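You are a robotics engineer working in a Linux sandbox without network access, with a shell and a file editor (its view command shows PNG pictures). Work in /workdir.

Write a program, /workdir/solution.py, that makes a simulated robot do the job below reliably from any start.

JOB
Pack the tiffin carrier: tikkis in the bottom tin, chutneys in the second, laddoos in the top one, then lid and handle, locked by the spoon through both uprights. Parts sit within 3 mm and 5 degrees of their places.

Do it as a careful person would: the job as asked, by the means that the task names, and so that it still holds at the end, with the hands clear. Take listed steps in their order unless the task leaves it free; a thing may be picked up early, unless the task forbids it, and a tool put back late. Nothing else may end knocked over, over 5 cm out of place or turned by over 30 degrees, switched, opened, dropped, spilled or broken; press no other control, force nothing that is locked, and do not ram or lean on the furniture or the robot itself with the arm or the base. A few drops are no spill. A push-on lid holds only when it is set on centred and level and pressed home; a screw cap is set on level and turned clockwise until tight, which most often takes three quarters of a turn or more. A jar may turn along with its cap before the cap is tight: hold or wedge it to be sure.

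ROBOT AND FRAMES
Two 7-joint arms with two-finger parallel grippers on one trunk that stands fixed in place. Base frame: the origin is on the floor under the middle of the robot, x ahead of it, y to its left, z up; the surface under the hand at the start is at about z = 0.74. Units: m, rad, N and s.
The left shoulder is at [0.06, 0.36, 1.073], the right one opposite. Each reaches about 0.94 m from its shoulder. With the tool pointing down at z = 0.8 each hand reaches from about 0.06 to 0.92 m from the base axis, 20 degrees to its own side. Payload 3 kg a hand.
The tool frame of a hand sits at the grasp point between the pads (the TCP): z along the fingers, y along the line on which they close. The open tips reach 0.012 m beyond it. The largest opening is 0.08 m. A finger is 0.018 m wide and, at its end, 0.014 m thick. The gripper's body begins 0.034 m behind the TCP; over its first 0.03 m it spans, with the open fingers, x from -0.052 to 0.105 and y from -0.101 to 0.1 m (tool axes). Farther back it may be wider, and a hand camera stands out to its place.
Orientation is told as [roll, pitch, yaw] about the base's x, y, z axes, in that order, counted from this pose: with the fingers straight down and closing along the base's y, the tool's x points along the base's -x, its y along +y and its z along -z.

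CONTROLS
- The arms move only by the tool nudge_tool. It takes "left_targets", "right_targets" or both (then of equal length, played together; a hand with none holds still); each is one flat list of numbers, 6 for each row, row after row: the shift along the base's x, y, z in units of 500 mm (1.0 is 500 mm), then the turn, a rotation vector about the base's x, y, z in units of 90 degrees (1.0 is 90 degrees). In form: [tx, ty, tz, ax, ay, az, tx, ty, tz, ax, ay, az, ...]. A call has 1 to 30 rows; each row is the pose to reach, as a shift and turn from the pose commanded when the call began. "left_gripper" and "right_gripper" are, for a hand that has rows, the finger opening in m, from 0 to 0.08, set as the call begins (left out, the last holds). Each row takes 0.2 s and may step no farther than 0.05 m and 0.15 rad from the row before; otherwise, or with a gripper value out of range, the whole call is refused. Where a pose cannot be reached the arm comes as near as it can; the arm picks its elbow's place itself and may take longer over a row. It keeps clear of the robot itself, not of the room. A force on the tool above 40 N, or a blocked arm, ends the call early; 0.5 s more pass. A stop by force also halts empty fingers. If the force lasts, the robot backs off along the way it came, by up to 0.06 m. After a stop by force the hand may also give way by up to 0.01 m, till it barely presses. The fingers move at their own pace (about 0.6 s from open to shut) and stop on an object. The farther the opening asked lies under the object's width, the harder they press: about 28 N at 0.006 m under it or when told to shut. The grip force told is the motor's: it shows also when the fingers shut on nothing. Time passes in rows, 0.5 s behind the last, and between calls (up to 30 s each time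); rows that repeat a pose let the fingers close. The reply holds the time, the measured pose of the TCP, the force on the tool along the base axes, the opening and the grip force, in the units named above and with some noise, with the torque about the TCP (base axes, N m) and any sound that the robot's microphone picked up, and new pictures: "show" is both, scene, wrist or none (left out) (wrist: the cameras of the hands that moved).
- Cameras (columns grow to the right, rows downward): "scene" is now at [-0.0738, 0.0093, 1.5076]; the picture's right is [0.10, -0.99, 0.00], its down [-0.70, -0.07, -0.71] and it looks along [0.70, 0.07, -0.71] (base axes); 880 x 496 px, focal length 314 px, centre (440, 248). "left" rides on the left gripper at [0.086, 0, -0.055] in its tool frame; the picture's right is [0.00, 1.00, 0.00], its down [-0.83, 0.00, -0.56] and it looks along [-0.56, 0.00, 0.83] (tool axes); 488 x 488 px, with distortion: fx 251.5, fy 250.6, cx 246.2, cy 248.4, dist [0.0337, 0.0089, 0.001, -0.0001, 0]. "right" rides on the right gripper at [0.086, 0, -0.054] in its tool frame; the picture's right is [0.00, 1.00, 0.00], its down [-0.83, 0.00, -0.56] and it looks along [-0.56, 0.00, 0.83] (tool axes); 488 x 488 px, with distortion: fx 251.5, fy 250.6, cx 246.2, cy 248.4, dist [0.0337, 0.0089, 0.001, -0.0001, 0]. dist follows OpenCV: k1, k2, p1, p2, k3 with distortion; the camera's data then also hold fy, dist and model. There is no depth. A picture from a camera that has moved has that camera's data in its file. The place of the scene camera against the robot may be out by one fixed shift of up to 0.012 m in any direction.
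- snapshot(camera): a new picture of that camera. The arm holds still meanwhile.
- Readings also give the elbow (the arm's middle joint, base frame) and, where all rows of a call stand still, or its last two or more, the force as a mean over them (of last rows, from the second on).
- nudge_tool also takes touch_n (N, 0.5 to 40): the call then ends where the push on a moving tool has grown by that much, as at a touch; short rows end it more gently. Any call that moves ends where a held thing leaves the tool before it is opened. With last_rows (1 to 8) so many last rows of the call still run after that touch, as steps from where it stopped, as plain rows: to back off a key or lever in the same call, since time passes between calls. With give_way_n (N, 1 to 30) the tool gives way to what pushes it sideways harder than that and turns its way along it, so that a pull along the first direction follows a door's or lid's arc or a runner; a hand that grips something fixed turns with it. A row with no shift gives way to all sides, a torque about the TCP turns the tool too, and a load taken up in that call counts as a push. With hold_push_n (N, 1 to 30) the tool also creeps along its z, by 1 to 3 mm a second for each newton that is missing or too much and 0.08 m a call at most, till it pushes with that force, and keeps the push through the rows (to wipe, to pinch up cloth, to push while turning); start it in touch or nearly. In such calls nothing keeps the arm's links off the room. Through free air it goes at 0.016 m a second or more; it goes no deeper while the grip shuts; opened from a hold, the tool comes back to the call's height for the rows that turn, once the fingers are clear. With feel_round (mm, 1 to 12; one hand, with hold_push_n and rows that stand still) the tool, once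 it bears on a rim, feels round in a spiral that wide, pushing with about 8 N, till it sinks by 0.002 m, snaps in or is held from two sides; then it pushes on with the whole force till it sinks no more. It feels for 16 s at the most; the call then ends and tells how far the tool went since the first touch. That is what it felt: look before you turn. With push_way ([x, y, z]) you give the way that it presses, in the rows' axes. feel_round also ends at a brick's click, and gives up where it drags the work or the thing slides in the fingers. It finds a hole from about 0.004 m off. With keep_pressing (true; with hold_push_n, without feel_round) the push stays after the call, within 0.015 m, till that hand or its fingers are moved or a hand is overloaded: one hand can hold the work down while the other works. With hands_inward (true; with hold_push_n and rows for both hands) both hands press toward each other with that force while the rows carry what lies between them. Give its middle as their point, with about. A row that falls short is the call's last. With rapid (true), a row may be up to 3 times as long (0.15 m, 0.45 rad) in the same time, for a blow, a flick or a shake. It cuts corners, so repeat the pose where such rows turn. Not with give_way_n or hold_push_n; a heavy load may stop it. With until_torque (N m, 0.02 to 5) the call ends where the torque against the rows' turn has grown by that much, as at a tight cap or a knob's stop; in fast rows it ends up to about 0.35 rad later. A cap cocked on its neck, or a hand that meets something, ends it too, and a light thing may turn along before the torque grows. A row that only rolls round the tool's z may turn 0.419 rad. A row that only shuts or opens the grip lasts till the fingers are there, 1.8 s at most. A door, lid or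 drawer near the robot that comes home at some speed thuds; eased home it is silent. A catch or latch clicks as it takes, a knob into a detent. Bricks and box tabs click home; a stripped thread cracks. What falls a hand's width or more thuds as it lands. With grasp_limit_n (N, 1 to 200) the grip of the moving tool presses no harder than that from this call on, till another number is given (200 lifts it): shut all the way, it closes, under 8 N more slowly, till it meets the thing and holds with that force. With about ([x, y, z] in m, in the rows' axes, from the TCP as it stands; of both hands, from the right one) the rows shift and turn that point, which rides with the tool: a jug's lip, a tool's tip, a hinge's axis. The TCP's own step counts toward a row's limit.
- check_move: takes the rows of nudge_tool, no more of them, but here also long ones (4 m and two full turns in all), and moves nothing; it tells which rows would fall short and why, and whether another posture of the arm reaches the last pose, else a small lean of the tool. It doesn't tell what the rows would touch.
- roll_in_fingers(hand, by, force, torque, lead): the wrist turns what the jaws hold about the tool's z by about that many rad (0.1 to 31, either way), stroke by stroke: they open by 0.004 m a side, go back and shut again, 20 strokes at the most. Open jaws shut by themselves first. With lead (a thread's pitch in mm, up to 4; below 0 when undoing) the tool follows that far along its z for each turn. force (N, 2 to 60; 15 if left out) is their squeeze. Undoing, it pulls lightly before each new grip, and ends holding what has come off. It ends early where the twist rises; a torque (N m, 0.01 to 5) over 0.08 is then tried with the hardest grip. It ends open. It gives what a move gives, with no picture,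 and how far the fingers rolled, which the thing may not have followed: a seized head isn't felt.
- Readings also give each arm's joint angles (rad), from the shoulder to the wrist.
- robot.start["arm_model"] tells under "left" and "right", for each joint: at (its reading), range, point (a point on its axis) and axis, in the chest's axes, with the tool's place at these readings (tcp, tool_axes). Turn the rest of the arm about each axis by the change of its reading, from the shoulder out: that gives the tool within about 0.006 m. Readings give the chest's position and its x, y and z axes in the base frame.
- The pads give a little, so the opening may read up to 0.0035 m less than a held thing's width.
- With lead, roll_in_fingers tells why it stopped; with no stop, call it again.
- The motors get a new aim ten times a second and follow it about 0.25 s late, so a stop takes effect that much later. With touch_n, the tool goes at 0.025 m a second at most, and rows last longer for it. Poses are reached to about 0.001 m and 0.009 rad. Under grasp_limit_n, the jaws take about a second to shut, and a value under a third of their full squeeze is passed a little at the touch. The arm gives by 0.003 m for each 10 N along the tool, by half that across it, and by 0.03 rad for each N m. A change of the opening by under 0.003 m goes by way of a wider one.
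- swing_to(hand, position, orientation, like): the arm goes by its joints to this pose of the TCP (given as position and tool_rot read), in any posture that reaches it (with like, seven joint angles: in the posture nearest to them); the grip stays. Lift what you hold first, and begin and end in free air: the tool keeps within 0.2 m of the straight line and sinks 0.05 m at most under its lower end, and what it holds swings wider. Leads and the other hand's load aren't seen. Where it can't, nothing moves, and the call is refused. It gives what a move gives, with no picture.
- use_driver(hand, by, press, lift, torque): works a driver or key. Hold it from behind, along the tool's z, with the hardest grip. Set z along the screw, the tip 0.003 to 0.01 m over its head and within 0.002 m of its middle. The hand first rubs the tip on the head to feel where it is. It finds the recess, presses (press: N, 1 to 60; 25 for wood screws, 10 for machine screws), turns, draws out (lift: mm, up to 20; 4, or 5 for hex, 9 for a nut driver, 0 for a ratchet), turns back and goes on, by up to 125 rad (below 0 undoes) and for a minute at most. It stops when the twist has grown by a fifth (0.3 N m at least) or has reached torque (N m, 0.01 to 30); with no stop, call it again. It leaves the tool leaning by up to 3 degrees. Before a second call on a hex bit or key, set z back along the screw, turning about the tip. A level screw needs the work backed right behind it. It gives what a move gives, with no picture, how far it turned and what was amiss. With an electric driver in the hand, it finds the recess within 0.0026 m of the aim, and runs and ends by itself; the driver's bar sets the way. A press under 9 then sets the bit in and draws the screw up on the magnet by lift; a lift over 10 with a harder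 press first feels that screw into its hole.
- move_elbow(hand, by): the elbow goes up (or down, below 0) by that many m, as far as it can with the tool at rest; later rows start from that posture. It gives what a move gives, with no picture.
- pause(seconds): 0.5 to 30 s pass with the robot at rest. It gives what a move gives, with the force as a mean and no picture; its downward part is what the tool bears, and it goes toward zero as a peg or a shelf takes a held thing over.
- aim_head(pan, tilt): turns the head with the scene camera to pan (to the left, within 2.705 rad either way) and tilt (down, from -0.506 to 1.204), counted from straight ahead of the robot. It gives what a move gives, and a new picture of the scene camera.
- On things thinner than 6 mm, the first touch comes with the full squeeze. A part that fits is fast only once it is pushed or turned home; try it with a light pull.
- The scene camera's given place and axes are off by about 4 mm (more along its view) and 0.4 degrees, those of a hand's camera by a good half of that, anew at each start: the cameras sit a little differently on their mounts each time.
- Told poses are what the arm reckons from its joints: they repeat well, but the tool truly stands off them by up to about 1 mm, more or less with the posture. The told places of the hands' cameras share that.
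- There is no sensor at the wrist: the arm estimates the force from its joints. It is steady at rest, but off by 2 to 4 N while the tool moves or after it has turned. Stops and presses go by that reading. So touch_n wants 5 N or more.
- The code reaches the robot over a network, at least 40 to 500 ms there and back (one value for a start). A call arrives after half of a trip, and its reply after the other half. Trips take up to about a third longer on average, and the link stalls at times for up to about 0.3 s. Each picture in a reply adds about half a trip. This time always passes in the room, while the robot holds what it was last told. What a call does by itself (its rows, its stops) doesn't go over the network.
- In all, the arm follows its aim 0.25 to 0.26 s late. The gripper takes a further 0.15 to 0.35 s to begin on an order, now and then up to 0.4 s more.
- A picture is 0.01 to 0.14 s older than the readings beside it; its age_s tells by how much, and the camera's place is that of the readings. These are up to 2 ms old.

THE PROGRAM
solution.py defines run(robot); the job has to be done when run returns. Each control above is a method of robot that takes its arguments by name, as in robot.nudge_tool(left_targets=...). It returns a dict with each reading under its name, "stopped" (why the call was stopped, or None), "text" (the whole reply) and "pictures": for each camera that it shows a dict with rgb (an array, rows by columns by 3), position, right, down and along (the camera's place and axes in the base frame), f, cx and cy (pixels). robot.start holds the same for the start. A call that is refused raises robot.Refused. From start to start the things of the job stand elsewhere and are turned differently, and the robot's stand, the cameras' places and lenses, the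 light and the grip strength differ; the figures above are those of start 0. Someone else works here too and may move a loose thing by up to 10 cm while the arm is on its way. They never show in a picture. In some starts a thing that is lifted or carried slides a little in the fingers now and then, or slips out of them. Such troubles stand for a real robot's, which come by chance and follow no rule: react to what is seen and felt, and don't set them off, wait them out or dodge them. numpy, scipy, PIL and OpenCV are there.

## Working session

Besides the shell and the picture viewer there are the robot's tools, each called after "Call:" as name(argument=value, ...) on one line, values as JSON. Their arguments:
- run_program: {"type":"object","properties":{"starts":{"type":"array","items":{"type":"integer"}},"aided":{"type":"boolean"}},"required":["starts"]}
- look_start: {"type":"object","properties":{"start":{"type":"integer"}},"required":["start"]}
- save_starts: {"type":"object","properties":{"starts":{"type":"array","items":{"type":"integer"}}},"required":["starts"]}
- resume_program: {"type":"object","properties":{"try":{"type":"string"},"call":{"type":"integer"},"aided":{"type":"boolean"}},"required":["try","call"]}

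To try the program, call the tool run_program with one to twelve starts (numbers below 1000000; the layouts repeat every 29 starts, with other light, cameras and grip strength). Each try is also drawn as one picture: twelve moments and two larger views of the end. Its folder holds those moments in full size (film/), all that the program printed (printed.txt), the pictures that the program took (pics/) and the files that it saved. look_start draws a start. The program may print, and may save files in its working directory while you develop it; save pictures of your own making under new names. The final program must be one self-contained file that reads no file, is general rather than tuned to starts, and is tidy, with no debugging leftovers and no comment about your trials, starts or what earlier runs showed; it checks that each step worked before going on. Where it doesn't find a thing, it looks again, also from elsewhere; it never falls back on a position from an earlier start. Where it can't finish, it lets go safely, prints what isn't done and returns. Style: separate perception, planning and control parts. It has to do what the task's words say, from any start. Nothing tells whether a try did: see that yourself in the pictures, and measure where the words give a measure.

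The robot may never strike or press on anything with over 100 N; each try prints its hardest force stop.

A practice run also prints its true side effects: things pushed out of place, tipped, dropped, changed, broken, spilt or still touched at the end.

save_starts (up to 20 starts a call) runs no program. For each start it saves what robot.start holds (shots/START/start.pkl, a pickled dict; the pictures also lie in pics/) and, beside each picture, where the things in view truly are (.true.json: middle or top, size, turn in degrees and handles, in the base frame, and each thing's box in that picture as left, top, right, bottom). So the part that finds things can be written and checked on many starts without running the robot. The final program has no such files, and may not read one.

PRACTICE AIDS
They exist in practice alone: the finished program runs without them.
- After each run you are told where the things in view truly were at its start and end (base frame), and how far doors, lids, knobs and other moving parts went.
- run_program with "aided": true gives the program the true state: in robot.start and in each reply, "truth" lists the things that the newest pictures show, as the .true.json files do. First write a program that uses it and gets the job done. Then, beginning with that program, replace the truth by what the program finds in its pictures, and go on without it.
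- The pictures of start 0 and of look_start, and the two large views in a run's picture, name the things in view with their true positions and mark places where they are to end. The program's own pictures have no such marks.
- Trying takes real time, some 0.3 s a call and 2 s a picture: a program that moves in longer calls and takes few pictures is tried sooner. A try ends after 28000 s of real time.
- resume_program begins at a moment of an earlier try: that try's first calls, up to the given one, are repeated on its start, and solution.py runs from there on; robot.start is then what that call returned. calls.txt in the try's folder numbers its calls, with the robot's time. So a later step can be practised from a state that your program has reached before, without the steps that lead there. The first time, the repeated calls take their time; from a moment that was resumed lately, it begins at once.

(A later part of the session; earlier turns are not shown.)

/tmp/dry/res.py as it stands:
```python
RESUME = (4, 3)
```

View /workdir/v/a.png

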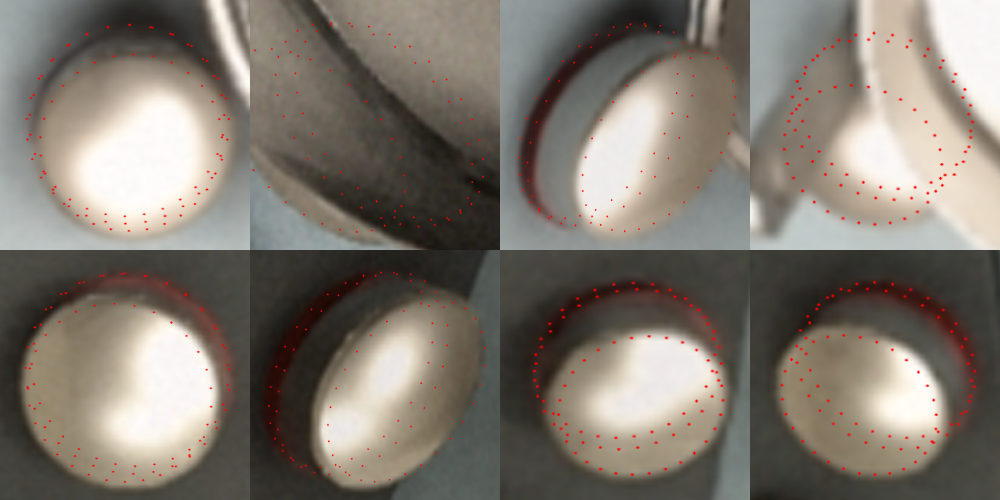

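```bash
cd /workdir && wc -l src/*.py && cat build.sh res.py inj.py rec.py ed.py
```

```text
   109 src/00_head.py
   402 src/20_camera.py
   271 src/30_shapes.py
   444 src/40_find.py
   388 src/50_plan.py
   172 src/60_control.py
   603 src/70_job.py
  2389 total
#!/bin/sh
cd /workdir; cat src/*.py > lib.py; python3 -c "import lib" && if [ -n "$1" ]; then cat lib.py "$@" > solution.py; fi
RESUME = (3, 2)
SEED = 1
DROPS = {"frame": (0.3, 1, 5, 25), "tin": (0.4, 2, 5, 33), "lid": (0.8, 1, 5, 30), "tikki": (0.35, 2, 14, 30), "laddoo": (0.35, 2, 14, 28), "chutney": (0.6, 2, 10, 30), "handle": (1, 1, 5, 35), "spoon": (1, 1, 5, 18)}

# ---- development: practice drops
_prepare0 = _prepare
def _prepare(job):
    _prepare0(job)
    rig = job.rig; nudge = rig.nudge
    rng = np.random.default_rng(int(rig.left.pose[1, 3] * 1e6) % 100000 + SEED)
    state = {"hold": None, "left": np.inf, "n": {}}
    def faulty(rows, **options):
        hold = job.hold
        if not hold or hold.arm not in rows or any("gripper" in k for k in options) or hold.arm.miss(rows[hold.arm][-1]) < 0.004:
            return nudge(rows, **options)
        arm, name = hold.arm, hold.thing.shape.name.split()[-1]
        if state["hold"] is not hold:
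            chance, most, lo, hi = DROPS.get(name, (0, 0, 0, 1))
            state.update(hold=hold, left=rng.integers(lo, hi) if rng.random() < chance and state["n"].get(name, 0) < most else np.inf)
        poses = rows[arm]
        if state["left"] >= len(poses):
            state["left"] -= len(poses)
            return nudge(rows, **options)
        n, state["left"] = state["left"], np.inf
        state["n"][name] = state["n"].get(name, 0) + 1
        if n and (stopped := nudge({arm: poses[:n]}, **options)):
            return stopped
        print("DROP", name, arm.pose[:3, 3])
        nudge({arm: poses[n:n + 4] + poses[n:n + 4][-1:] * 3}, **{**options, arm.side + "_gripper": min(0.08, arm.opening + 0.007)})
        return "practice drop"
    rig.nudge = faulty


# ---- development recorder
import pickle as _pickle
_run = run
class _Rec:
    def __init__(s, robot):
        s._r = robot; s.Refused = robot.Refused; s.start = robot.start
        if len(s.start.get("pictures") or {}) < 3:
            s.start = robot.nudge_tool(left_targets=[0] * 6, right_targets=[0] * 6, show="wrist")
        s.log = [("start", {}, s._strip(s.start))]
    def _strip(s, rep):
        rep = dict(rep)
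        rep["pictures"] = {c: {k: v for k, v in p.items() if k != "rgb"} for c, p in (rep.get("pictures") or {}).items()}
        return rep
    def __getattr__(s, name):
        f = getattr(s._r, name)
        def g(**kw):
            try:
                rep = f(**kw)
            except s._r.Refused as e:
                s.log.append((name, kw, {"refused": str(e)})); raise
            s.log.append((name, kw, s._strip(rep))); return rep
        return g
def run(robot):
    import builtins
    r = _Rec(robot)
    globals()["print"] = lambda *a, **k: builtins.print(f"[{len(r.log)-1}]", *a, **k)
    try:
        _run(r)
    except Exception:
        builtins.print(__import__("traceback").format_exc())
    finally:
        _pickle.dump(r.log, open("log.pkl", "wb"))
        builtins.print(" " * 2200)
def _prepare(job):
    """dev: when resuming, set the stack from the truth"""
    r = job.rig.robot
    if r.start["clock"] < 1: return
    import os, json
    level, filled = RESUME
    job.scene.frame = Thing(FRAME, level_pose((0.6, 0.1, TABLE_Z), 90 * DEG))
    job.scene.stack = [Thing(STACK[k], seat(job.scene.frame, k)) for k in range(level)]
    job.filled = filled
    for arm in job.rig.arms.values():
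        if arm.opening < 0.01: arm.fingers(0.012)
        if arm.aim[2, 3] < 0.96: arm.go(shifted(arm.aim, (0.96 - arm.aim[2, 3]) * Z))
    for arm in job.rig.arms.values():
        arm.go(rest_poses([])[arm.side], opening=0.08); arm.straighten()
import glob
def rep(old,new,count=1):
    hits=[f for f in sorted(glob.glob('/workdir/src/*.py')) if old in open(f).read()]
    n=sum(open(f).read().count(old) for f in hits)
    assert n==count or (count==0 and n>0),(n,old[:80])
    for f in hits:
        s=open(f).read(); open(f,'w').write(s.replace(old,new))
def between(start,end,new):
    hits=[f for f in sorted(glob.glob('/workdir/src/*.py')) if start in open(f).read()]
    assert len(hits)==1,(hits,start)
    s=open(hits[0]).read(); assert s.count(start)==1,start
    i=s.index(start); j=s.index(end,i+len(start)) if end else len(s)
    open(hits[0],'w').write(s[:i]+new+s[j:])
```

```bash
cd /workdir && cat src/00_head.py src/20_camera.py src/30_shapes.py
```

```text
"""Packs a three-tin tiffin carrier with two arms.

The file has four parts: perception (pictures to poses), planning (poses to
reachable, collision-free hand poses), control (hand poses to robot calls) and
the job itself, which runs the steps in order and checks each of them.
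Poses are 4x4 matrices in the base frame; units are m, rad and N.
"""
import copy
import itertools
from functools import partial

import cv2
import numpy as np
from scipy import fft, ndimage
from scipy.optimize import least_squares
from scipy.spatial import cKDTree
from scipy.spatial.transform import Rotation

# ============================================================================
# Geometry
# ============================================================================

X, Y, Z = np.eye(3)
DEG = np.pi / 180
TOOL_DOWN = np.diag([-1.0, 1.0, -1.0])


def norm(v):
    return np.sqrt(np.einsum("...i,...i", v, v))


def unit(v):
    v = np.asarray(v, float)
    return v / np.maximum(norm(v), 1e-12)[..., None]


def turn(vector):
    """Rotation matrix of a rotation vector."""
    return Rotation.from_rotvec(vector).as_matrix()


def turn_vector(matrix):
    return Rotation.from_matrix(matrix).as_rotvec()


def turn_onto(a, b):
    """The smallest rotation that takes direction a to direction b."""
    axis = np.cross(a, b)
    if norm(axis) < 1e-9:
        return np.eye(3) if a @ b > 0 else turn(np.pi * unit(np.cross(a, X + 0.1 * Y)))
    return turn(unit(axis) * np.arctan2(norm(axis), a @ b))


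def heading(angle):
    return np.stack([np.cos(angle), np.sin(angle), np.zeros_like(angle)], -1)


def bearing(v):
    return np.arctan2(v[..., 1], v[..., 0])


def wrap(angle, period=2 * np.pi):
    return (angle + period / 2) % period - period / 2


def make_pose(position=(0, 0, 0), rotation=None):
    pose = np.eye(4)
    pose[:3, 3] = position
    if rotation is not None:
        pose[:3, :3] = rotation
    return pose


def level_pose(position, yaw=0.0):
    return make_pose(position, turn(yaw * Z))


def inverse(pose):
    return make_pose(-pose[:3, :3].T @ pose[:3, 3], pose[:3, :3].T)


def apply(pose, points):
    return np.asarray(points, float) @ pose[:3, :3].T + pose[:3, 3]


def shifted(pose, shift):
    return make_pose(pose[:3, 3] + shift, pose[:3, :3])


def stepped(pose, step):
    """The pose shifted by step[:3] and turned about its own origin by step[3:]."""
    return make_pose(pose[:3, 3] + step[:3], turn(step[3:]) @ pose[:3, :3])


def step_between(a, b):
    return np.r_[b[:3, 3] - a[:3, 3], turn_vector(b[:3, :3] @ a[:3, :3].T)]


def blend(a, b, share):
    return stepped(a, share * step_between(a, b))


def tilt_of(pose):
    return np.arccos(np.clip(pose[2, 2], -1, 1))


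def flat_distance(a, b):
    return norm(a[:2, 3] - b[:2, 3])


# ============================================================================
# Perception: cameras
# ============================================================================

HAND_SILHOUETTE = [  # boxes in the tool frame: x, y beyond the finger's face, z
    ((-0.010, 0.010), (-0.001, 0.016), (-0.007, 0.013)),
    ((-0.011, 0.011), (0.006, 0.023), (-0.020, -0.005)),
    ((-0.012, 0.012), (0.004, 0.028), (-0.036, -0.018)),
]


def colour_mask(rgb, tint):
    """1 where a picture has a food's colour, 0 elsewhere, and a half on the outline between."""
    red, green, blue = np.moveaxis(cv2.GaussianBlur(rgb.astype(np.float32), (0, 0), 0.6), 2, 0)
    if tint == "green":
        excess = green - (red + blue) / 2
        core = green - np.maximum(red, blue) > np.minimum(0.2 * green + 2, 30)
    elif tint == "red":
        excess = red - green
        core = (excess > np.minimum(0.4 * red + 3, 52)) & (green < 0.25 * red + 0.75 * blue)
    else:
        excess = red - blue
        core = (excess > 0.44 * red + 3) & (green > 0.33 * red + 0.67 * blue)
    disc = cv2.getStructuringElement(cv2.MORPH_ELLIPSE, (7, 7))
    high = cv2.blur(cv2.dilate(excess * core, disc), (3, 3)) + 4
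    low = cv2.blur(np.minimum(cv2.erode(excess, disc), 0.25 * high), (3, 3))
    mask = np.clip(((excess - low) / np.maximum(high - low, 4) - 0.2) / 0.55, 0, 1)
    core = core.astype(np.uint8)
    return np.maximum(mask * cv2.dilate(core, np.ones((5, 5))), cv2.erode(core, disc))


def camera_pose(picture):
    axes = np.array([picture["right"], picture["down"], picture["along"]], float).T
    return make_pose(picture["position"], Rotation.from_matrix(axes).as_matrix())


class View:
    """One picture with its camera, and the edge maps made from it."""

    def __init__(self, picture, tool=None, opening=0.08):
        self.rgb = np.ascontiguousarray(picture["rgb"], dtype=np.uint8)
        self.size = np.array(self.rgb.shape[1::-1])
        self.told = camera_pose(picture)
        self.focal = np.array([picture["f"], picture.get("fy", picture["f"])], float)
        self.centre = np.array([picture["cx"], picture["cy"]], float)
        self.dist = np.array(picture.get("dist", np.zeros(5)), float)
        self.tool, self.opening, self.blockers, self.mask = tool, opening, [], None
        red, green, blue = np.moveaxis(self.rgb.astype(np.float32), 2, 0)
        self.take_gradients(np.dstack([(red + green + blue) / 3, 0.6 * (red - blue),
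                                       0.7 * (green - (red + blue) / 2)]))
        self.correct(np.zeros(6))

    def take_gradients(self, image):
        smooth = cv2.GaussianBlur(image.astype(np.float32), (0, 0), 0.6)
        self.gx = np.atleast_3d(cv2.Scharr(smooth, cv2.CV_32F, 1, 0) / 32)
        self.gy = np.atleast_3d(cv2.Scharr(smooth, cv2.CV_32F, 0, 1) / 32)
        self.noise, self._made = max(0.5, float(np.percentile(norm(self.gx), 40))), {}

    def correct(self, mount_error):
        """Sets the camera's true place from the told one and its mount's error."""
        self.pose = self.told @ stepped(np.eye(4), mount_error)
        self.eye, self._free, self._made = self.pose[:3, 3], None, {}

    def tinted(self, tint):
        """The same view, bright where the picture has a food's colour and black elsewhere."""
        if tint and tint not in self._made:
            view = self._made[tint] = copy.copy(self)
            view.mask = np.uint8(255 * colour_mask(self.rgb, tint))
            view.take_gradients(view.mask)
        return self._made[tint] if tint else self

    def project(self, points):
        """Pixels of base-frame points; those behind the camera fall outside the picture."""
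        local = (points - self.eye) @ self.pose[:3, :3]
        depth = np.maximum(local[..., 2], 1e-4)
        x, y = np.clip(local[..., 0] / depth, -4, 4), np.clip(local[..., 1] / depth, -4, 4)
        k1, k2, p1, p2, k3 = self.dist
        r2 = x * x + y * y
        gain = 1 + r2 * (k1 + r2 * (k2 + r2 * k3))
        bent = np.stack([x * gain + 2 * p1 * x * y + p2 * (r2 + 2 * x * x),
                         y * gain + p1 * (r2 + 2 * y * y) + 2 * p2 * x * y], -1)
        return bent * self.focal + self.centre

    def camera_rays(self, pixels):
        bent = (np.asarray(pixels, float).reshape(-1, 1, 2) - self.centre) / self.focal
        flat = cv2.undistortPoints(bent, np.eye(3), self.dist).reshape(-1, 2)
        return unit(np.c_[flat, np.ones(len(flat))])

    def rays(self, pixels):
        return self.camera_rays(pixels) @ self.pose[:3, :3].T

    def sample(self, image, pixels):
        pixels = np.asarray(pixels, np.float32)
        flat = pixels.reshape(-1, 2)
        rows = np.zeros((len(flat) // 512 + 1, 512, 2), np.float32)
        rows.reshape(-1, 2)[:len(flat)] = flat
        values = cv2.remap(image, rows, None, cv2.INTER_LINEAR)
        values = values.reshape((-1,) + image.shape[2:])[:len(flat)]
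        return values.reshape(pixels.shape[:-1] + image.shape[2:])

    @property
    def free(self):
        """Mask of the pixels that the camera's own hand does not cover."""
        if self._free is None:
            self._free = np.zeros(self.rgb.shape[:2], np.uint8)
            self._free[3:-3, 3:-3] = 255
            if self.tool is not None:
                boxes = [(xs, side * (np.array(ys) + self.opening / 2), zs)
                         for xs, ys, zs in HAND_SILHOUETTE for side in (-1, 1)]
                boxes.append(((-0.02, 0.023), (-0.06, 0.06), (-0.05, -0.0325)))
                for box in boxes:
                    corners = self.project(apply(self.tool, list(itertools.product(*box))))
                    cv2.fillConvexPoly(self._free, cv2.convexHull(corners.astype(np.int32)), 0)
        return self._free

    def shows(self, points, blockers=()):
        """Which points lie in the picture, hidden by neither a hand nor a blocker."""
        seen = self.sample(self.free, self.project(points)) > 250
        for blocker in [*self.blockers, *blockers]:
            seen &= ~blocker.hides(self.eye, points)
        return seen

    def thin_edges(self):
        """Per pixel: the strength (0 to 1) of an edge through it, and its normal's angle."""
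        if "thin" not in self._made:
            xx, yy, xy = (cv2.GaussianBlur((a * b).sum(2), (0, 0), 0.5) for a, b in
                          ((self.gx, self.gx), (self.gy, self.gy), (self.gx, self.gy)))
            angle = 0.5 * np.arctan2(2 * xy, xx - yy)
            size = np.sqrt((self.gx ** 2 + self.gy ** 2).sum(2))
            pixels = np.dstack(np.meshgrid(*map(np.arange, self.size)))
            across = np.dstack([np.cos(angle), np.sin(angle)])
            crest = ((size >= self.sample(size, pixels + across))
                     & (size >= self.sample(size, pixels - across)) & (self.free > 0))
            strength = np.clip((size - 2.5 * self.noise) / 5.0, 0, 1) * crest
            self._made["thin"] = strength.astype(np.float32), angle
        return self._made["thin"]

    def edge_rays(self, left_out=()):
        """The strength of each edge pixel below the horizon, and the rays of its two ends."""
        strength, angle = self.thin_edges()
        known = np.zeros(strength.shape, np.uint8)
        for edges in left_out:
            known[tuple(np.rint(self.project(edges[:, :3])).astype(int).T[::-1])] = 1
        marked = (strength > 0) & (cv2.dilate(known, np.ones((5, 5))) == 0)
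        pixels = np.argwhere(marked)[:, ::-1]
        along = 0.5 * heading(angle[marked] + np.pi / 2)[:, :2]
        rays = np.array([self.rays(pixels - along), self.rays(pixels + along)])
        below = rays[0, :, 2] < -0.2
        return strength[marked][below], rays[:, below]

    def edge_field(self, blur):
        """Edge directions as doubled-angle vectors, spread by blur pixels."""
        if blur not in self._made:
            strength, angle = self.thin_edges()
            field = np.dstack([strength * np.cos(2 * angle), strength * np.sin(2 * angle)])
            field = cv2.GaussianBlur(field, (0, 0), blur) * (2.5 * blur)
            self._made[blur] = field / np.maximum(1, norm(field) ** 0.5)[..., None]
        return self._made[blur]

    def normals(self, points, tangents):
        """Pixels of edge points, and the edge's normals in the picture."""
        pixels = self.project(points)
        along = unit(self.project(points + 1e-4 * tangents) - pixels)
        return pixels, np.stack([along[..., 1], -along[..., 0]], -1)

    def find_edges(self, pixels, normals, signs, reach):
        """Searches along the normals. Gives each edge's offset and a weight, 0 if none."""
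        offsets = np.arange(-reach - 0.5, reach + 0.51, 0.5)
        spots = pixels[:, None] + offsets[:, None] * normals[:, None]
        along = np.stack([-normals[:, 1], normals[:, 0]], -1)[:, None]
        gx, gy = ((self.sample(g, spots + along) + self.sample(g, spots - along)) / 2
                  for g in (self.gx, self.gy))
        nx, ny = normals.T[:, :, None, None]
        across = gx * nx + gy * ny
        size = norm(across)
        before, here, after = size[:, :-2], size[:, 1:-1], size[:, 2:]
        fits = (size > 1.8 * norm(gy * nx - gx * ny)) & (across[..., 0] * signs[:, None] >= 0)
        crest = (here >= before) & (here > after) & fits[:, 1:-1]
        merit = np.sqrt(np.clip(here - 2 * self.noise, 0, 25)) * crest
        best = np.argmax(merit * np.exp(-0.7 * (offsets[1:-1] / reach) ** 2), 1)
        before, here, after, crest = (a[np.arange(len(best)), best]
                                      for a in (before, here, after, crest))
        fine = 0.25 * (before - after) / np.minimum(before - 2 * here + after, -1e-6)
        weight = np.clip((here - 2 * self.noise) / 3.0, 0, 1) * crest
        return offsets[1:-1][best] + np.clip(fine, -0.5, 0.5), weight


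# ============================================================================
# Perception: fitting edge models
# ============================================================================
# A set of edges is an array with a row per point: position, tangent and sign.
# With sign 1 the picture is brighter to the left of the tangent, with -1 to
# its right; 0 leaves it open.

def line_edges(a, b, spacing=0.002, sign=0):
    a, b = np.array(a, float), np.array(b, float)
    count = max(1, round(norm(b - a) / spacing))
    points = a + np.outer((np.arange(count) + 0.5) / count, b - a)
    return np.c_[points, np.tile(unit(b - a), (count, 1)), np.full(count, sign)]


def chain_edges(corners, spacing=0.002, sign=0):
    return np.vstack([line_edges(a, b, spacing, sign) for a, b in zip(corners, corners[1:])])


def ring_edges(radius, z, count=120, sign=0):
    angles = np.arange(count) * 2 * np.pi / count
    return np.c_[radius * heading(angles) + z * Z, heading(angles + np.pi / 2),
                 np.full(count, sign)]


def moved_edges(pose, edges):
    return np.c_[apply(pose, edges[:, :3]), edges[:, 3:6] @ pose[:3, :3].T, edges[:, 6]]


def visible_edges(model, pose, view, blockers=()):
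    """The model's edges that the view can show, in the base frame."""
    edges = moved_edges(pose, model(apply(inverse(pose), view.eye)))
    return edges[view.shows(edges[:, :3], blockers)]


def match_edges(view, edges, origin, reach):
    """Each edge point's offset in pixels, its weight, and its change per step of pose."""
    points = edges[:, :3]
    pixels, normals = view.normals(points, edges[:, 3:6])
    offsets, weights = view.find_edges(pixels, normals, edges[:, 6], reach)
    moved = view.project(points + 1e-5 * np.eye(3)[:, None]) - pixels
    slopes = (moved * normals).sum(-1).T / 1e-5
    return offsets, weights, np.c_[slopes, np.cross(points - origin, slopes)]


def robust_step(offsets, weights, slopes, scale, away, stiffness):
    """The step that best explains the offsets, held back by a prior."""
    step = np.zeros(slopes.shape[1])
    for _ in range(6):
        trust = weights / (1 + ((offsets - slopes @ step) / scale) ** 2) ** 2
        information = slopes.T @ (slopes * trust[:, None]) + stiffness
        step = np.linalg.solve(information, slopes.T @ (trust * offsets) - stiffness @ away)
    return step


class Fit:
    """A fitted pose, the share of its visible edges that were found, and how many there were."""
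< truncated lines 354-469 >
...ne_a, plane_b = np.cross(rays_a, b.eye - a.eye), np.cross(rays_b, b.eye - a.eye)
    return a.focal[0] * (plane_a * rays_b).sum(1) / np.hypot(norm(plane_a), norm(plane_b))


def match_features(views):
    """Pairs of views with the camera rays of the spots that both show."""
    sift = cv2.SIFT_create(nfeatures=900, contrastThreshold=0.015)
    described = []
    for view in views:
        spots, codes = sift.detectAndCompute(cv2.cvtColor(view.rgb, cv2.COLOR_RGB2GRAY),
                                             cv2.erode(view.free, np.ones((13, 13))))
        if len(spots) > 10:
            described.append((view, view.camera_rays([s.pt for s in spots] - np.array(0.25)), codes))
    pairs = []
    for (a, rays_a, codes_a), (b, rays_b, codes_b) in itertools.combinations(described, 2):
        matches = [(m.queryIdx, m.trainIdx) for m, n in
                   cv2.BFMatcher().knnMatch(codes_a, codes_b, k=2) if m.distance < 0.75 * n.distance]
        if len(matches) >= 8 and norm(a.eye - b.eye) > 0.03:
            first, second = np.array(matches).T
            good = np.abs(epipolar_errors(a, b, rays_a[first], rays_b[second])) < 3
            pairs.append((a, b, rays_a[first[good]], rays_b[second[good]]))
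    return pairs


def calibrate_mount(views):
    """The error of one hand camera's mount, from its own finger pads and the room's features."""
    pads = [(view, *find_pads(view)) for view in views[:4]]
    pairs = match_features(views)

    def errors(mount_error):
        for view in views:
            view.correct(mount_error)
        return np.concatenate(
            [((view.project(points) - pixels) * normals).sum(1) * 0.5
             for view, points, pixels, normals in pads]
            + [epipolar_errors(*pair) for pair in pairs]
            + [np.repeat(mount_error / MOUNT_SPREAD, 25) * 0.1])

    mount_error = least_squares(errors, np.zeros(6), loss="soft_l1", x_scale=1e-3).x
    mount_error = least_squares(errors, mount_error, loss="cauchy", f_scale=0.35, x_scale=1e-3).x
    errors(mount_error)
    return mount_error


# ============================================================================
# Perception: the shapes of the things
# ============================================================================
# Food has its origin in its middle, everything else in the middle of its
# underside. The uprights, the handle and the spoon lie along their x.

TABLE_Z, MAT_Z, REST_Z = 0.740, 0.752, 0.764
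TIN_RADIUS, TIN_WALL, TIN_HEIGHT, LID_HEIGHT = 0.066, 0.0025, 0.048, 0.018
TIN_FLOOR, TIN_PITCH, FRAME_FLOOR = 0.003, 0.042, 0.003
FRAME_RADIUS, UPRIGHT_X, UPRIGHT_TOP, HOLE_Z = 0.072, 0.070, 0.168, 0.153
GRIP_Z, GRIP_RADIUS = 0.0385, 0.008
STEM_HALF, STEM_WIDTH, STEM_HEIGHT = 0.0905, 0.008, 0.003
BOWL_LENGTH, BOWL_DEPTH = 0.046, 0.0055
CARD_SLOPE = np.array([np.sin(30 * DEG), 0, np.cos(30 * DEG)])
CLOCKWISE = np.array([(1, 1), (1, -1), (-1, -1), (-1, 1), (1, 1)])


def ticks(low, high, spacing):
    return np.linspace(low, high, int(np.ceil((high - low) / spacing)) + 1)


class Box:
    """A solid block between two corners."""

    def __init__(self, a, b):
        self.low, self.high = np.minimum(a, b), np.maximum(a, b)

    def hides(self, eye, points):
        sight = eye - points + 1e-12
        a, b = (self.low + 2e-4 - points) / sight, (self.high - 2e-4 - points) / sight
        return np.minimum(a, b).max(-1).clip(0) < np.maximum(a, b).min(-1).clip(None, 1)

    def skin(self, spacing=0.0015):
        axes = [ticks(low, high, spacing) for low, high in zip(self.low, self.high)]
        faces = [np.meshgrid(*[a[[0, -1]] if k == flat else a for k, a in enumerate(axes)])
                 for flat in range(3)]
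        return np.vstack([np.reshape(face, (3, -1)).T for face in faces])


class Cup:
    """An upright round wall, closed by a floor at some height."""

    def __init__(self, radius, low, high, floor, wall=0.0):
        self.radius, self.low, self.high, self.floor, self.wall = radius, low, high, floor, wall

    def hides(self, eye, points):
        sight = eye - points + 1e-12
        start, way = points[..., :2], sight[..., :2]
        a, b = (way ** 2).sum(-1), (start * way).sum(-1)
        square = b * b - a * ((start ** 2).sum(-1) - self.radius ** 2)
        share = (self.floor - points[..., 2]) / sight[..., 2]
        hidden = (share > 0) & (share < 1) & (norm(start + share[..., None] * way) < self.radius)
        for side in (-1, 1):
            share = (-b + side * np.sqrt(square.clip(0))) / a
            z = points[..., 2] + share * sight[..., 2]
            hidden |= (square > 0) & (share > 0) & (share < 1) & (z > self.low) & (z < self.high)
        return hidden

    def skin(self, spacing=0.0015):
        rings = [(r, self.floor) for r in ticks(0, self.radius, spacing)]
        rings += itertools.product({self.radius - self.wall / 2, self.radius + self.wall / 2},
                                   ticks(self.low, self.high, max(spacing, 0.005)))
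        return revolved(rings, spacing)


def revolved(rings, spacing=0.003):
    """Points on rings given as (radius, height)."""
    return np.vstack([ring_edges(r, z, int(2 * np.pi * r / spacing) + 1)[:, :3] for r, z in rings])


def outline_edges(points, eye, spacing=0.002, sign=0):
    """The outline of a convex body, given by points on it. Sign 1: it is the brighter side."""
    local = (points - eye) @ turn_onto(Z, unit(eye - points.mean(0)))
    flat = (local[:, :2] / -local[:, 2:]).astype(np.float32)
    hull = cv2.convexHull(1000 * flat, returnPoints=False).ravel()
    corners = points[np.r_[hull, hull[0]]]
    lengths = np.r_[0, np.cumsum(norm(np.diff(flat[np.r_[hull, hull[0]]], axis=0)))]
    marks = ticks(0, lengths[-1], spacing / -local[:, 2].mean())
    ends = np.stack([np.interp(marks, lengths, column) for column in corners.T], -1)
    return np.c_[(ends[1:] + ends[:-1]) / 2, unit(np.diff(ends, axis=0)),
                 np.full(len(ends) - 1, sign)]


def plate_model(chains, thickness, spacing=0.002, sign=0):
    """A plate's silhouette as a function of the eye; the plate lies to the chains' left."""
    middle = np.vstack([chain_edges(np.array(chain, float), spacing, sign) for chain in chains])
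    outward = np.cross(middle[:, 3:6], thickness)

    def silhouette(eye):
        sight, edges = eye - middle[:, :3], middle.copy()
        facing = np.sign(sight @ thickness)
        edges[:, :3] -= np.outer(facing * np.sign((outward * sight).sum(1)), thickness / 2)
        edges[:, 6] *= facing
        return edges

    return silhouette


class Shape:
    """What a kind of thing looks like and the room that it takes."""

    def __init__(self, name, solids, all_edges, tint=None):
        self.name, self.solids, self.all_edges, self.tint = name, solids, all_edges, tint
        self.skin = np.vstack([solid.skin() for solid in solids]).astype(np.float32)

    def hides(self, eye, points):
        return np.any([solid.hides(eye, points) for solid in self.solids], 0)

    def edges(self, eye):
        edges = self.all_edges(eye)
        return edges[~self.hides(eye, edges[:, :3])]


def tin_shape(name, height):
    rim = height - 0.0008
    rings = np.vstack([ring_edges(0.0659, rim, sign=1), ring_edges(0.0637, rim, sign=-1),
                       ring_edges(TIN_RADIUS, 0.006, 60), ring_edges(0.0596, TIN_FLOOR, 60, sign=1)])

    def all_edges(eye):
        half = np.arccos(min(1, TIN_RADIUS / max(norm(eye[:2]), 1e-6)))
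        sides = TIN_RADIUS * heading(bearing(eye) + np.array([-half, half] if half > 0.4 else []))
        return np.vstack([rings, *(line_edges(side + 0.008 * Z, side + height * Z, 0.004)
                                   for side in sides)])

    return Shape(name, [Cup(TIN_RADIUS - TIN_WALL / 2, 0.0, rim - 2e-4, 0.002, TIN_WALL)], all_edges)


def uprights_model(low):
    """The uprights from some height up, with their holes."""
    def model(chains, spacing):
        return plate_model([[(side * UPRIGHT_X, y, z) for y, z in chain]
                            for chain in chains for side in (-1, 1)], 0.0025 * X, spacing)

    half = 0.00915
    sides = model([[(half, low), (half, 0.145)], [(-half, 0.145), (-half, low)]], 0.004)
    tip = [(half, 0.145), (half, 0.161), (0.00375, UPRIGHT_TOP)]
    tips = model([tip + [(-y, z) for y, z in tip[::-1]], CLOCKWISE * (0.0056, 0.003) + (0, HOLE_Z)],
                 0.0015)
    return lambda eye: np.vstack([sides(eye), tips(eye)])


def frame_shape():
    rings = np.vstack([ring_edges(0.0693, 0.0055, 90), ring_edges(0.066, 0.0055, 90),
                       ring_edges(0.0633, FRAME_FLOOR, 90)])
    posts = [Box((side * 0.06875, -half, low), (side * 0.07125, half, high)) for side in (-1, 1)
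             for half, low, high in [(0.009, 0, 0.150), (0.009, 0.156, 0.161),
                                     (0.0037, 0.160, UPRIGHT_TOP)]]
    return Shape("frame", [Cup(0.068, 0, 0.005, 0.002), *posts],
                 lambda eye: np.vstack([rings, UPRIGHTS(eye)]))


def handle_shape():
    quarter = np.array([(0.080, 0.011), (0.0788, 0.0138), (0.076, 0.015)])
    outline = np.vstack([quarter, quarter[::-1] * (-1, 1), -quarter, quarter[::-1] * (1, -1),
                         quarter[:1]])
    slots = [CLOCKWISE * (0.0024, 0.0104) + (side * UPRIGHT_X, 0) for side in (-1, 1)]
    plate = plate_model([[(x, y, 0.00125) for x, y in chain] for chain in (outline, *slots)],
                        0.0025 * Z)
    grip = revolved([(GRIP_RADIUS, -0.045), (GRIP_RADIUS, 0.045)], 0.002)[:, ::-1] + GRIP_Z * Z
    solids = [Box((-0.067, -0.015, 0), (0.067, 0.015, 0.0025)),
              Box((-0.045, -0.0056, GRIP_Z - 0.0056), (0.045, 0.0056, GRIP_Z + 0.0056)),
              *(Box((side * 0.073, -0.012, 0), (side * 0.079, 0.012, 0.0025)) for side in (-1, 1))]
    return Shape("handle", solids, lambda eye: np.vstack([plate(eye), outline_edges(grip, eye)]))


def spoon_shape():
    """The spoon; its origin is under the middle of the stem, and x points to the tip."""
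    side = np.array([(0.002 - STEM_HALF, -STEM_WIDTH / 2), (STEM_HALF - 0.008, -STEM_WIDTH / 2),
                     (STEM_HALF, -0.0015)])
    stem = plate_model([[(x, y, STEM_HEIGHT / 2) for x, y in [*side, *side[::-1] * (1, -1)]]],
                       STEM_HEIGHT * Z, 0.003)
    bowl = revolved([(0.023, STEM_HEIGHT), (0.0225, 0.001), (0.016, -0.0025), (0.003, -0.005)])
    bowl = bowl * (1, 0.71, 1) - (STEM_HALF + 0.023) * X

    def all_edges(eye):
        outline = outline_edges(bowl, eye, 0.001)
        return np.vstack([stem(eye), outline[outline[:, 0] < -STEM_HALF - 0.002]])

    return Shape("spoon", [Box((-STEM_HALF, -0.004, 0), (STEM_HALF - 0.008, 0.004, STEM_HEIGHT)),
                           Box((-0.129, -0.011, 0.0005), (-0.098, 0.011, 0.0025))], all_edges)


def card_shape():
    """The standing instruction card; x points from the middle of its foot to its back."""
    rows = [line_edges(up * CARD_SLOPE - half * Y, up * CARD_SLOPE + half * Y, 0.008)
            for up, half in [(0.004, 0.21), (0.012, 0.2), (0.0995, 0.2), (0.187, 0.2)]]
    columns = [line_edges(y * Y + 0.012 * CARD_SLOPE, y * Y + 0.27 * CARD_SLOPE, 0.008)
               for y in (-0.21, -0.201, -0.1005, 0, 0.1005, 0.201, 0.21)]
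    layers = [Box((z * np.tan(30 * DEG) + 0.002, -0.209, z - 0.02), (0.16, 0.209, z))
              for z in ticks(0.02, 0.26, 0.02)]
    return Shape("card", layers, lambda eye: np.vstack(rows + columns))


def mat_shape(width, rests=()):
    """A mat, with the wooden rests that are fixed on it."""
    outline = [(0.155 * x, width / 2 * y, 0.006) for x, y in CLOCKWISE[::-1]]
    solids = [Box((x - 0.018, y - 0.004, 0), (x + 0.018, y + 0.004, REST_Z - TABLE_Z))
              for x, y in rests]
    solids.append(Box((-0.155, -width / 2, 0), (0.155, width / 2, MAT_Z - TABLE_Z)))
    return Shape("mat", solids, plate_model([outline], 0.012 * Z, 0.006, sign=-1))


class FoodShape(Shape):
    """A round piece of food, known by the outline of its coloured part."""

    def __init__(self, name, tint, height, profile, coloured_from, tilts):
        """The profile lists (radius, height) from foot to top. It may come to rest at the tilts."""
        self.radius, self.height = max(r for r, _ in profile), height
        self.coloured_from, self.tilts = coloured_from, np.array(tilts) * DEG
        super().__init__(name, [Cup(self.radius, -height / 2, height / 2, height / 2)], None, tint)
        rings = chain_edges([(r, z, 0) for r, z in [*profile, (0, height / 2)]], 0.001)[:, :2]
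        self.skin = revolved(rings, 0.0015)
        self.coloured = revolved([(r, z) for r, z in profile if z >= coloured_from])

    def edges(self, eye):
        """Seen from below, the uncoloured cup hides the far half of the coloured part's hem."""
        edges, hem = outline_edges(self.coloured, eye, 0.003, sign=1), self.coloured[0, 2]
        if eye[2] < self.coloured_from:
            edges[edges[:, 2] < hem + 1e-4, :2] *= -1
        return edges

    def far_edges(self, eye):
        """The outline without the near side, which may be lost in shadow."""
        edges = self.edges(eye)
        facing = (unit(edges[:, :3] * (1, 1, 0)) * unit(eye - edges[:, :3])).sum(1)
        return edges[facing < 0.15]


TIN, LID = tin_shape("tin", TIN_HEIGHT), tin_shape("lid", LID_HEIGHT)
UPRIGHTS = uprights_model(0.012)
FRAME, HANDLE, SPOON = frame_shape(), handle_shape(), spoon_shape()
FRAME_TOP = Shape("frame", FRAME.solids, uprights_model(0.12))
CARD = card_shape()
SPOON_RESTS, HANDLE_RESTS = [(0.113, -0.094), (0.113, 0.030)], [(0.038, -0.099), (0.038, 0.010)]
MATS = [mat_shape(0.33, SPOON_RESTS + HANDLE_RESTS), mat_shape(0.31)]
TIKKI = FoodShape("tikki", "orange", 0.017, [
    (0.018, -0.0085), (0.0203, -0.0065), (0.0213, -0.0025), (0.0213, 0.0025), (0.0203, 0.0065),
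    (0.018, 0.0085)], -1, [25])
LADDOO = FoodShape("laddoo", "orange", 0.033, [
    (0.013, -0.0163), (0.0178, -0.003), *(0.0167 * heading(np.arange(0, 90, 12) * DEG)[:, :2])],
    0, [65, 120])
CHUTNEYS = MINT, TAMARIND = [FoodShape(name, tint, 0.032, [
    (0.020, -0.016), (0.0243, 0.0055), (0.025, 0.008), (0.0245, 0.0145), (0.0232, 0.016)],
    0.005, [25, 80]) for name, tint in [("mint chutney", "green"), ("tamarind chutney", "red")]]

STACK = [TIN, TIN, TIN, LID, HANDLE, SPOON]
SEAT_HEIGHTS = [0.003, 0.045, 0.087, 0.129, 0.147, 0.150]
SQUARE = CLOCKWISE[:4]
MENU = [{TIKKI: 0.024 * SQUARE},  # per tin: its food, and the food's places as the card shows them
        {MINT: [(0.029, 0.0)], TAMARIND: [(-0.029, 0.0)]},
        {LADDOO: 0.0235 * SQUARE}]


class Thing:
    """A shape at a pose."""

    def __init__(self, shape, pose):
        self.shape, self.pose = shape, pose

    @property
    def position(self):
        return self.pose[:3, 3]

    def hides(self, eye, points):
        back = inverse(self.pose)
        return self.shape.hides(apply(back, eye), apply(back, points))

    def skin(self):
        return apply(self.pose, self.shape.skin)
```

```bash
cd /workdir && sed -n 240,365p src/20_camera.py
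```

```text
    return step


class Fit:
    """A fitted pose, the share of its visible edges that were found, and how many there were."""

    def __init__(self, pose, support=0.0, count=0):
        self.pose, self.support, self.count = pose, support, count

    def merit(self):
        return self.support * self.count / (self.count + 20)


def fit_edges(model, pose, views, spread, reaches=(5, 3, 2, 1.5), blockers=()):
    """Refines a pose. The spread is how far it may shift along, and turn about, its own axes."""
    prior, axes = pose, np.kron(np.eye(2), pose[:3, :3])
    stiffness = axes / np.square(spread) @ axes.T
    for reach in reaches:
        shown = [(view, visible_edges(model, pose, view, blockers)) for view in views]
        found = [match_edges(view, edges, pose[:3, 3], reach)
                 for view, edges in shown if len(edges)]
        if not found:
            return Fit(pose)
        offsets, weights, slopes = (np.concatenate(part) for part in zip(*found))
        step = robust_step(offsets, weights, slopes, 0.6 * reach, step_between(prior, pose),
                           stiffness)
        pose = stepped(pose, step)
    support = np.mean(weights * np.exp(-0.5 * ((offsets - slopes @ step) / 0.8) ** 2))
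    return Fit(pose, support, len(offsets))


def rank_poses(model, poses, views, blur=1.5, blockers=(), most=120):
    """Sorts poses, all near the first, by how well the model's edges lie on the pictures'."""
    poses = np.asarray(poses)
    scores = np.zeros(len(poses))
    for view in views:
        edges = model(apply(inverse(poses[0]), view.eye))
        for blocker in blockers:
            edges = edges[~blocker.hides(view.eye, apply(poses[0], edges[:, :3]))]
        edges = edges[::max(1, len(edges) // most)]
        for batch in np.array_split(np.arange(len(poses)), len(poses) // 200 + 1):
            turns, places = poses[batch, :3, :3].transpose(0, 2, 1), poses[batch, None, :3, 3]
            pixels, normals = view.normals(edges[:, :3] @ turns + places, edges[:, 3:6] @ turns)
            field = view.sample(view.edge_field(blur), pixels)
            nx, ny = normals[..., 0], normals[..., 1]
            match = field[..., 0] * (nx * nx - ny * ny) + field[..., 1] * 2 * nx * ny
            scores[batch] += match.sum(1)
    return poses[np.argsort(-scores)]


def pose_grid(pose, **spans):
    """The pose and a grid round it; spans are (half width, step) for x, y, z, rx, ry, rz."""
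    ticks = []
    for name in ("x", "y", "z", "rx", "ry", "rz"):
        half, step = spans.get(name, (0, 1))
        ticks.append(np.arange(-round(half / step), round(half / step) + 1) * step)
    steps = np.vstack([np.zeros(6), list(itertools.product(*ticks))])
    moves = np.tile(np.eye(4), (len(steps), 1, 1))
    moves[:, :3, :3], moves[:, :3, 3] = turn(steps[:, 3:]), steps[:, :3]
    return pose @ moves


def distinct(poses, count, apart, lever=0.07):
    """The first few poses that differ from one another."""
    kept = []
    for pose in poses[:400]:
        if all(norm(pose[:3, 3] - k[:3, 3]) + lever * np.abs(pose[:3, :3] - k[:3, :3]).max()
               > apart for k in kept):
            kept.append(pose)
        if len(kept) == count:
            break
    return kept


# ============================================================================
# Perception: calibrating a hand camera's mount
# ============================================================================

MOUNT_SPREAD = np.array([0.003, 0.003, 0.004, 0.004, 0.004, 0.004])


def pad_edges(opening):
    """Outline of the two black finger pads as the hand's camera sees it, in the tool frame."""
    edges = []
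    for side in (-1, 1):
        for a, b in [((0.00875, 0.001, 0.0102), (0.00875, 0.008, 0.0102)),
                     ((0.00875, 0.0093, 0.009), (0.00875, 0.0093, -0.004)),
                     ((0.007, 0.00815, -0.005), (-0.004, 0.00815, -0.005)),
                     ((-0.00875, 0.007, -0.00495), (-0.00875, 0.001, -0.0047))]:
            ends = [(x, side * (y + opening / 2), z) for x, y, z in (a, b)]
            edges.append(line_edges(*ends, spacing=0.0007, sign=side))
    return np.vstack(edges)


def find_pads(view):
    """The pads' outline in a picture: its points, and the pixels and normals they appear at."""
    edges = moved_edges(view.tool, pad_edges(view.opening))
    points, signs = edges[:, :3], edges[:, 6]
    shifts = pose_grid(view.pose, x=(0.009, 0.0007), y=(0.009, 0.0007),
                       z=(0.013, 0.0015))[:, :3, 3] - view.eye
    normals = view.normals(points, edges[:, 3:6])[1]
    grey = cv2.GaussianBlur(view.rgb.mean(2, dtype=np.float32), (0, 0), 1.0)
    contrasts = []
    for batch in np.array_split(shifts, 50):
        pixels = view.project(points + batch[:, None])
        light, dark = (view.sample(grey, pixels + k * signs[:, None] * normals) for k in (2, -2))
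        contrasts.extend(np.minimum(np.log((light + 10) / (dark + 10)), 0.6).sum(1))
    shift = shifts[np.argmax(contrasts)]
    for reach in (4, 2, 1.5):
        offsets, weights, slopes = match_edges(view, moved_edges(make_pose(shift), edges),
                                               view.eye, reach)
        pixels = view.project(points + shift) + offsets[:, None] * normals
        shift = shift + robust_step(offsets, weights, slopes[:, :3], reach,
                                    np.zeros(3), np.eye(3))
    return points[weights > 0.5], pixels[weights > 0.5], normals[weights > 0.5]


def epipolar_errors(a, b, rays_a, rays_b):
    """How far, in pixels, matched rays of two views are from meeting."""
    rays_a, rays_b = rays_a @ a.pose[:3, :3].T, rays_b @ b.pose[:3, :3].T
    plane_a, plane_b = np.cross(rays_a, b.eye - a.eye), np.cross(rays_b, b.eye - a.eye)
    return a.focal[0] * (plane_a * rays_b).sum(1) / np.hypot(norm(plane_a), norm(plane_b))


def match_features(views):
    """Pairs of views with the camera rays of the spots that both show."""
```

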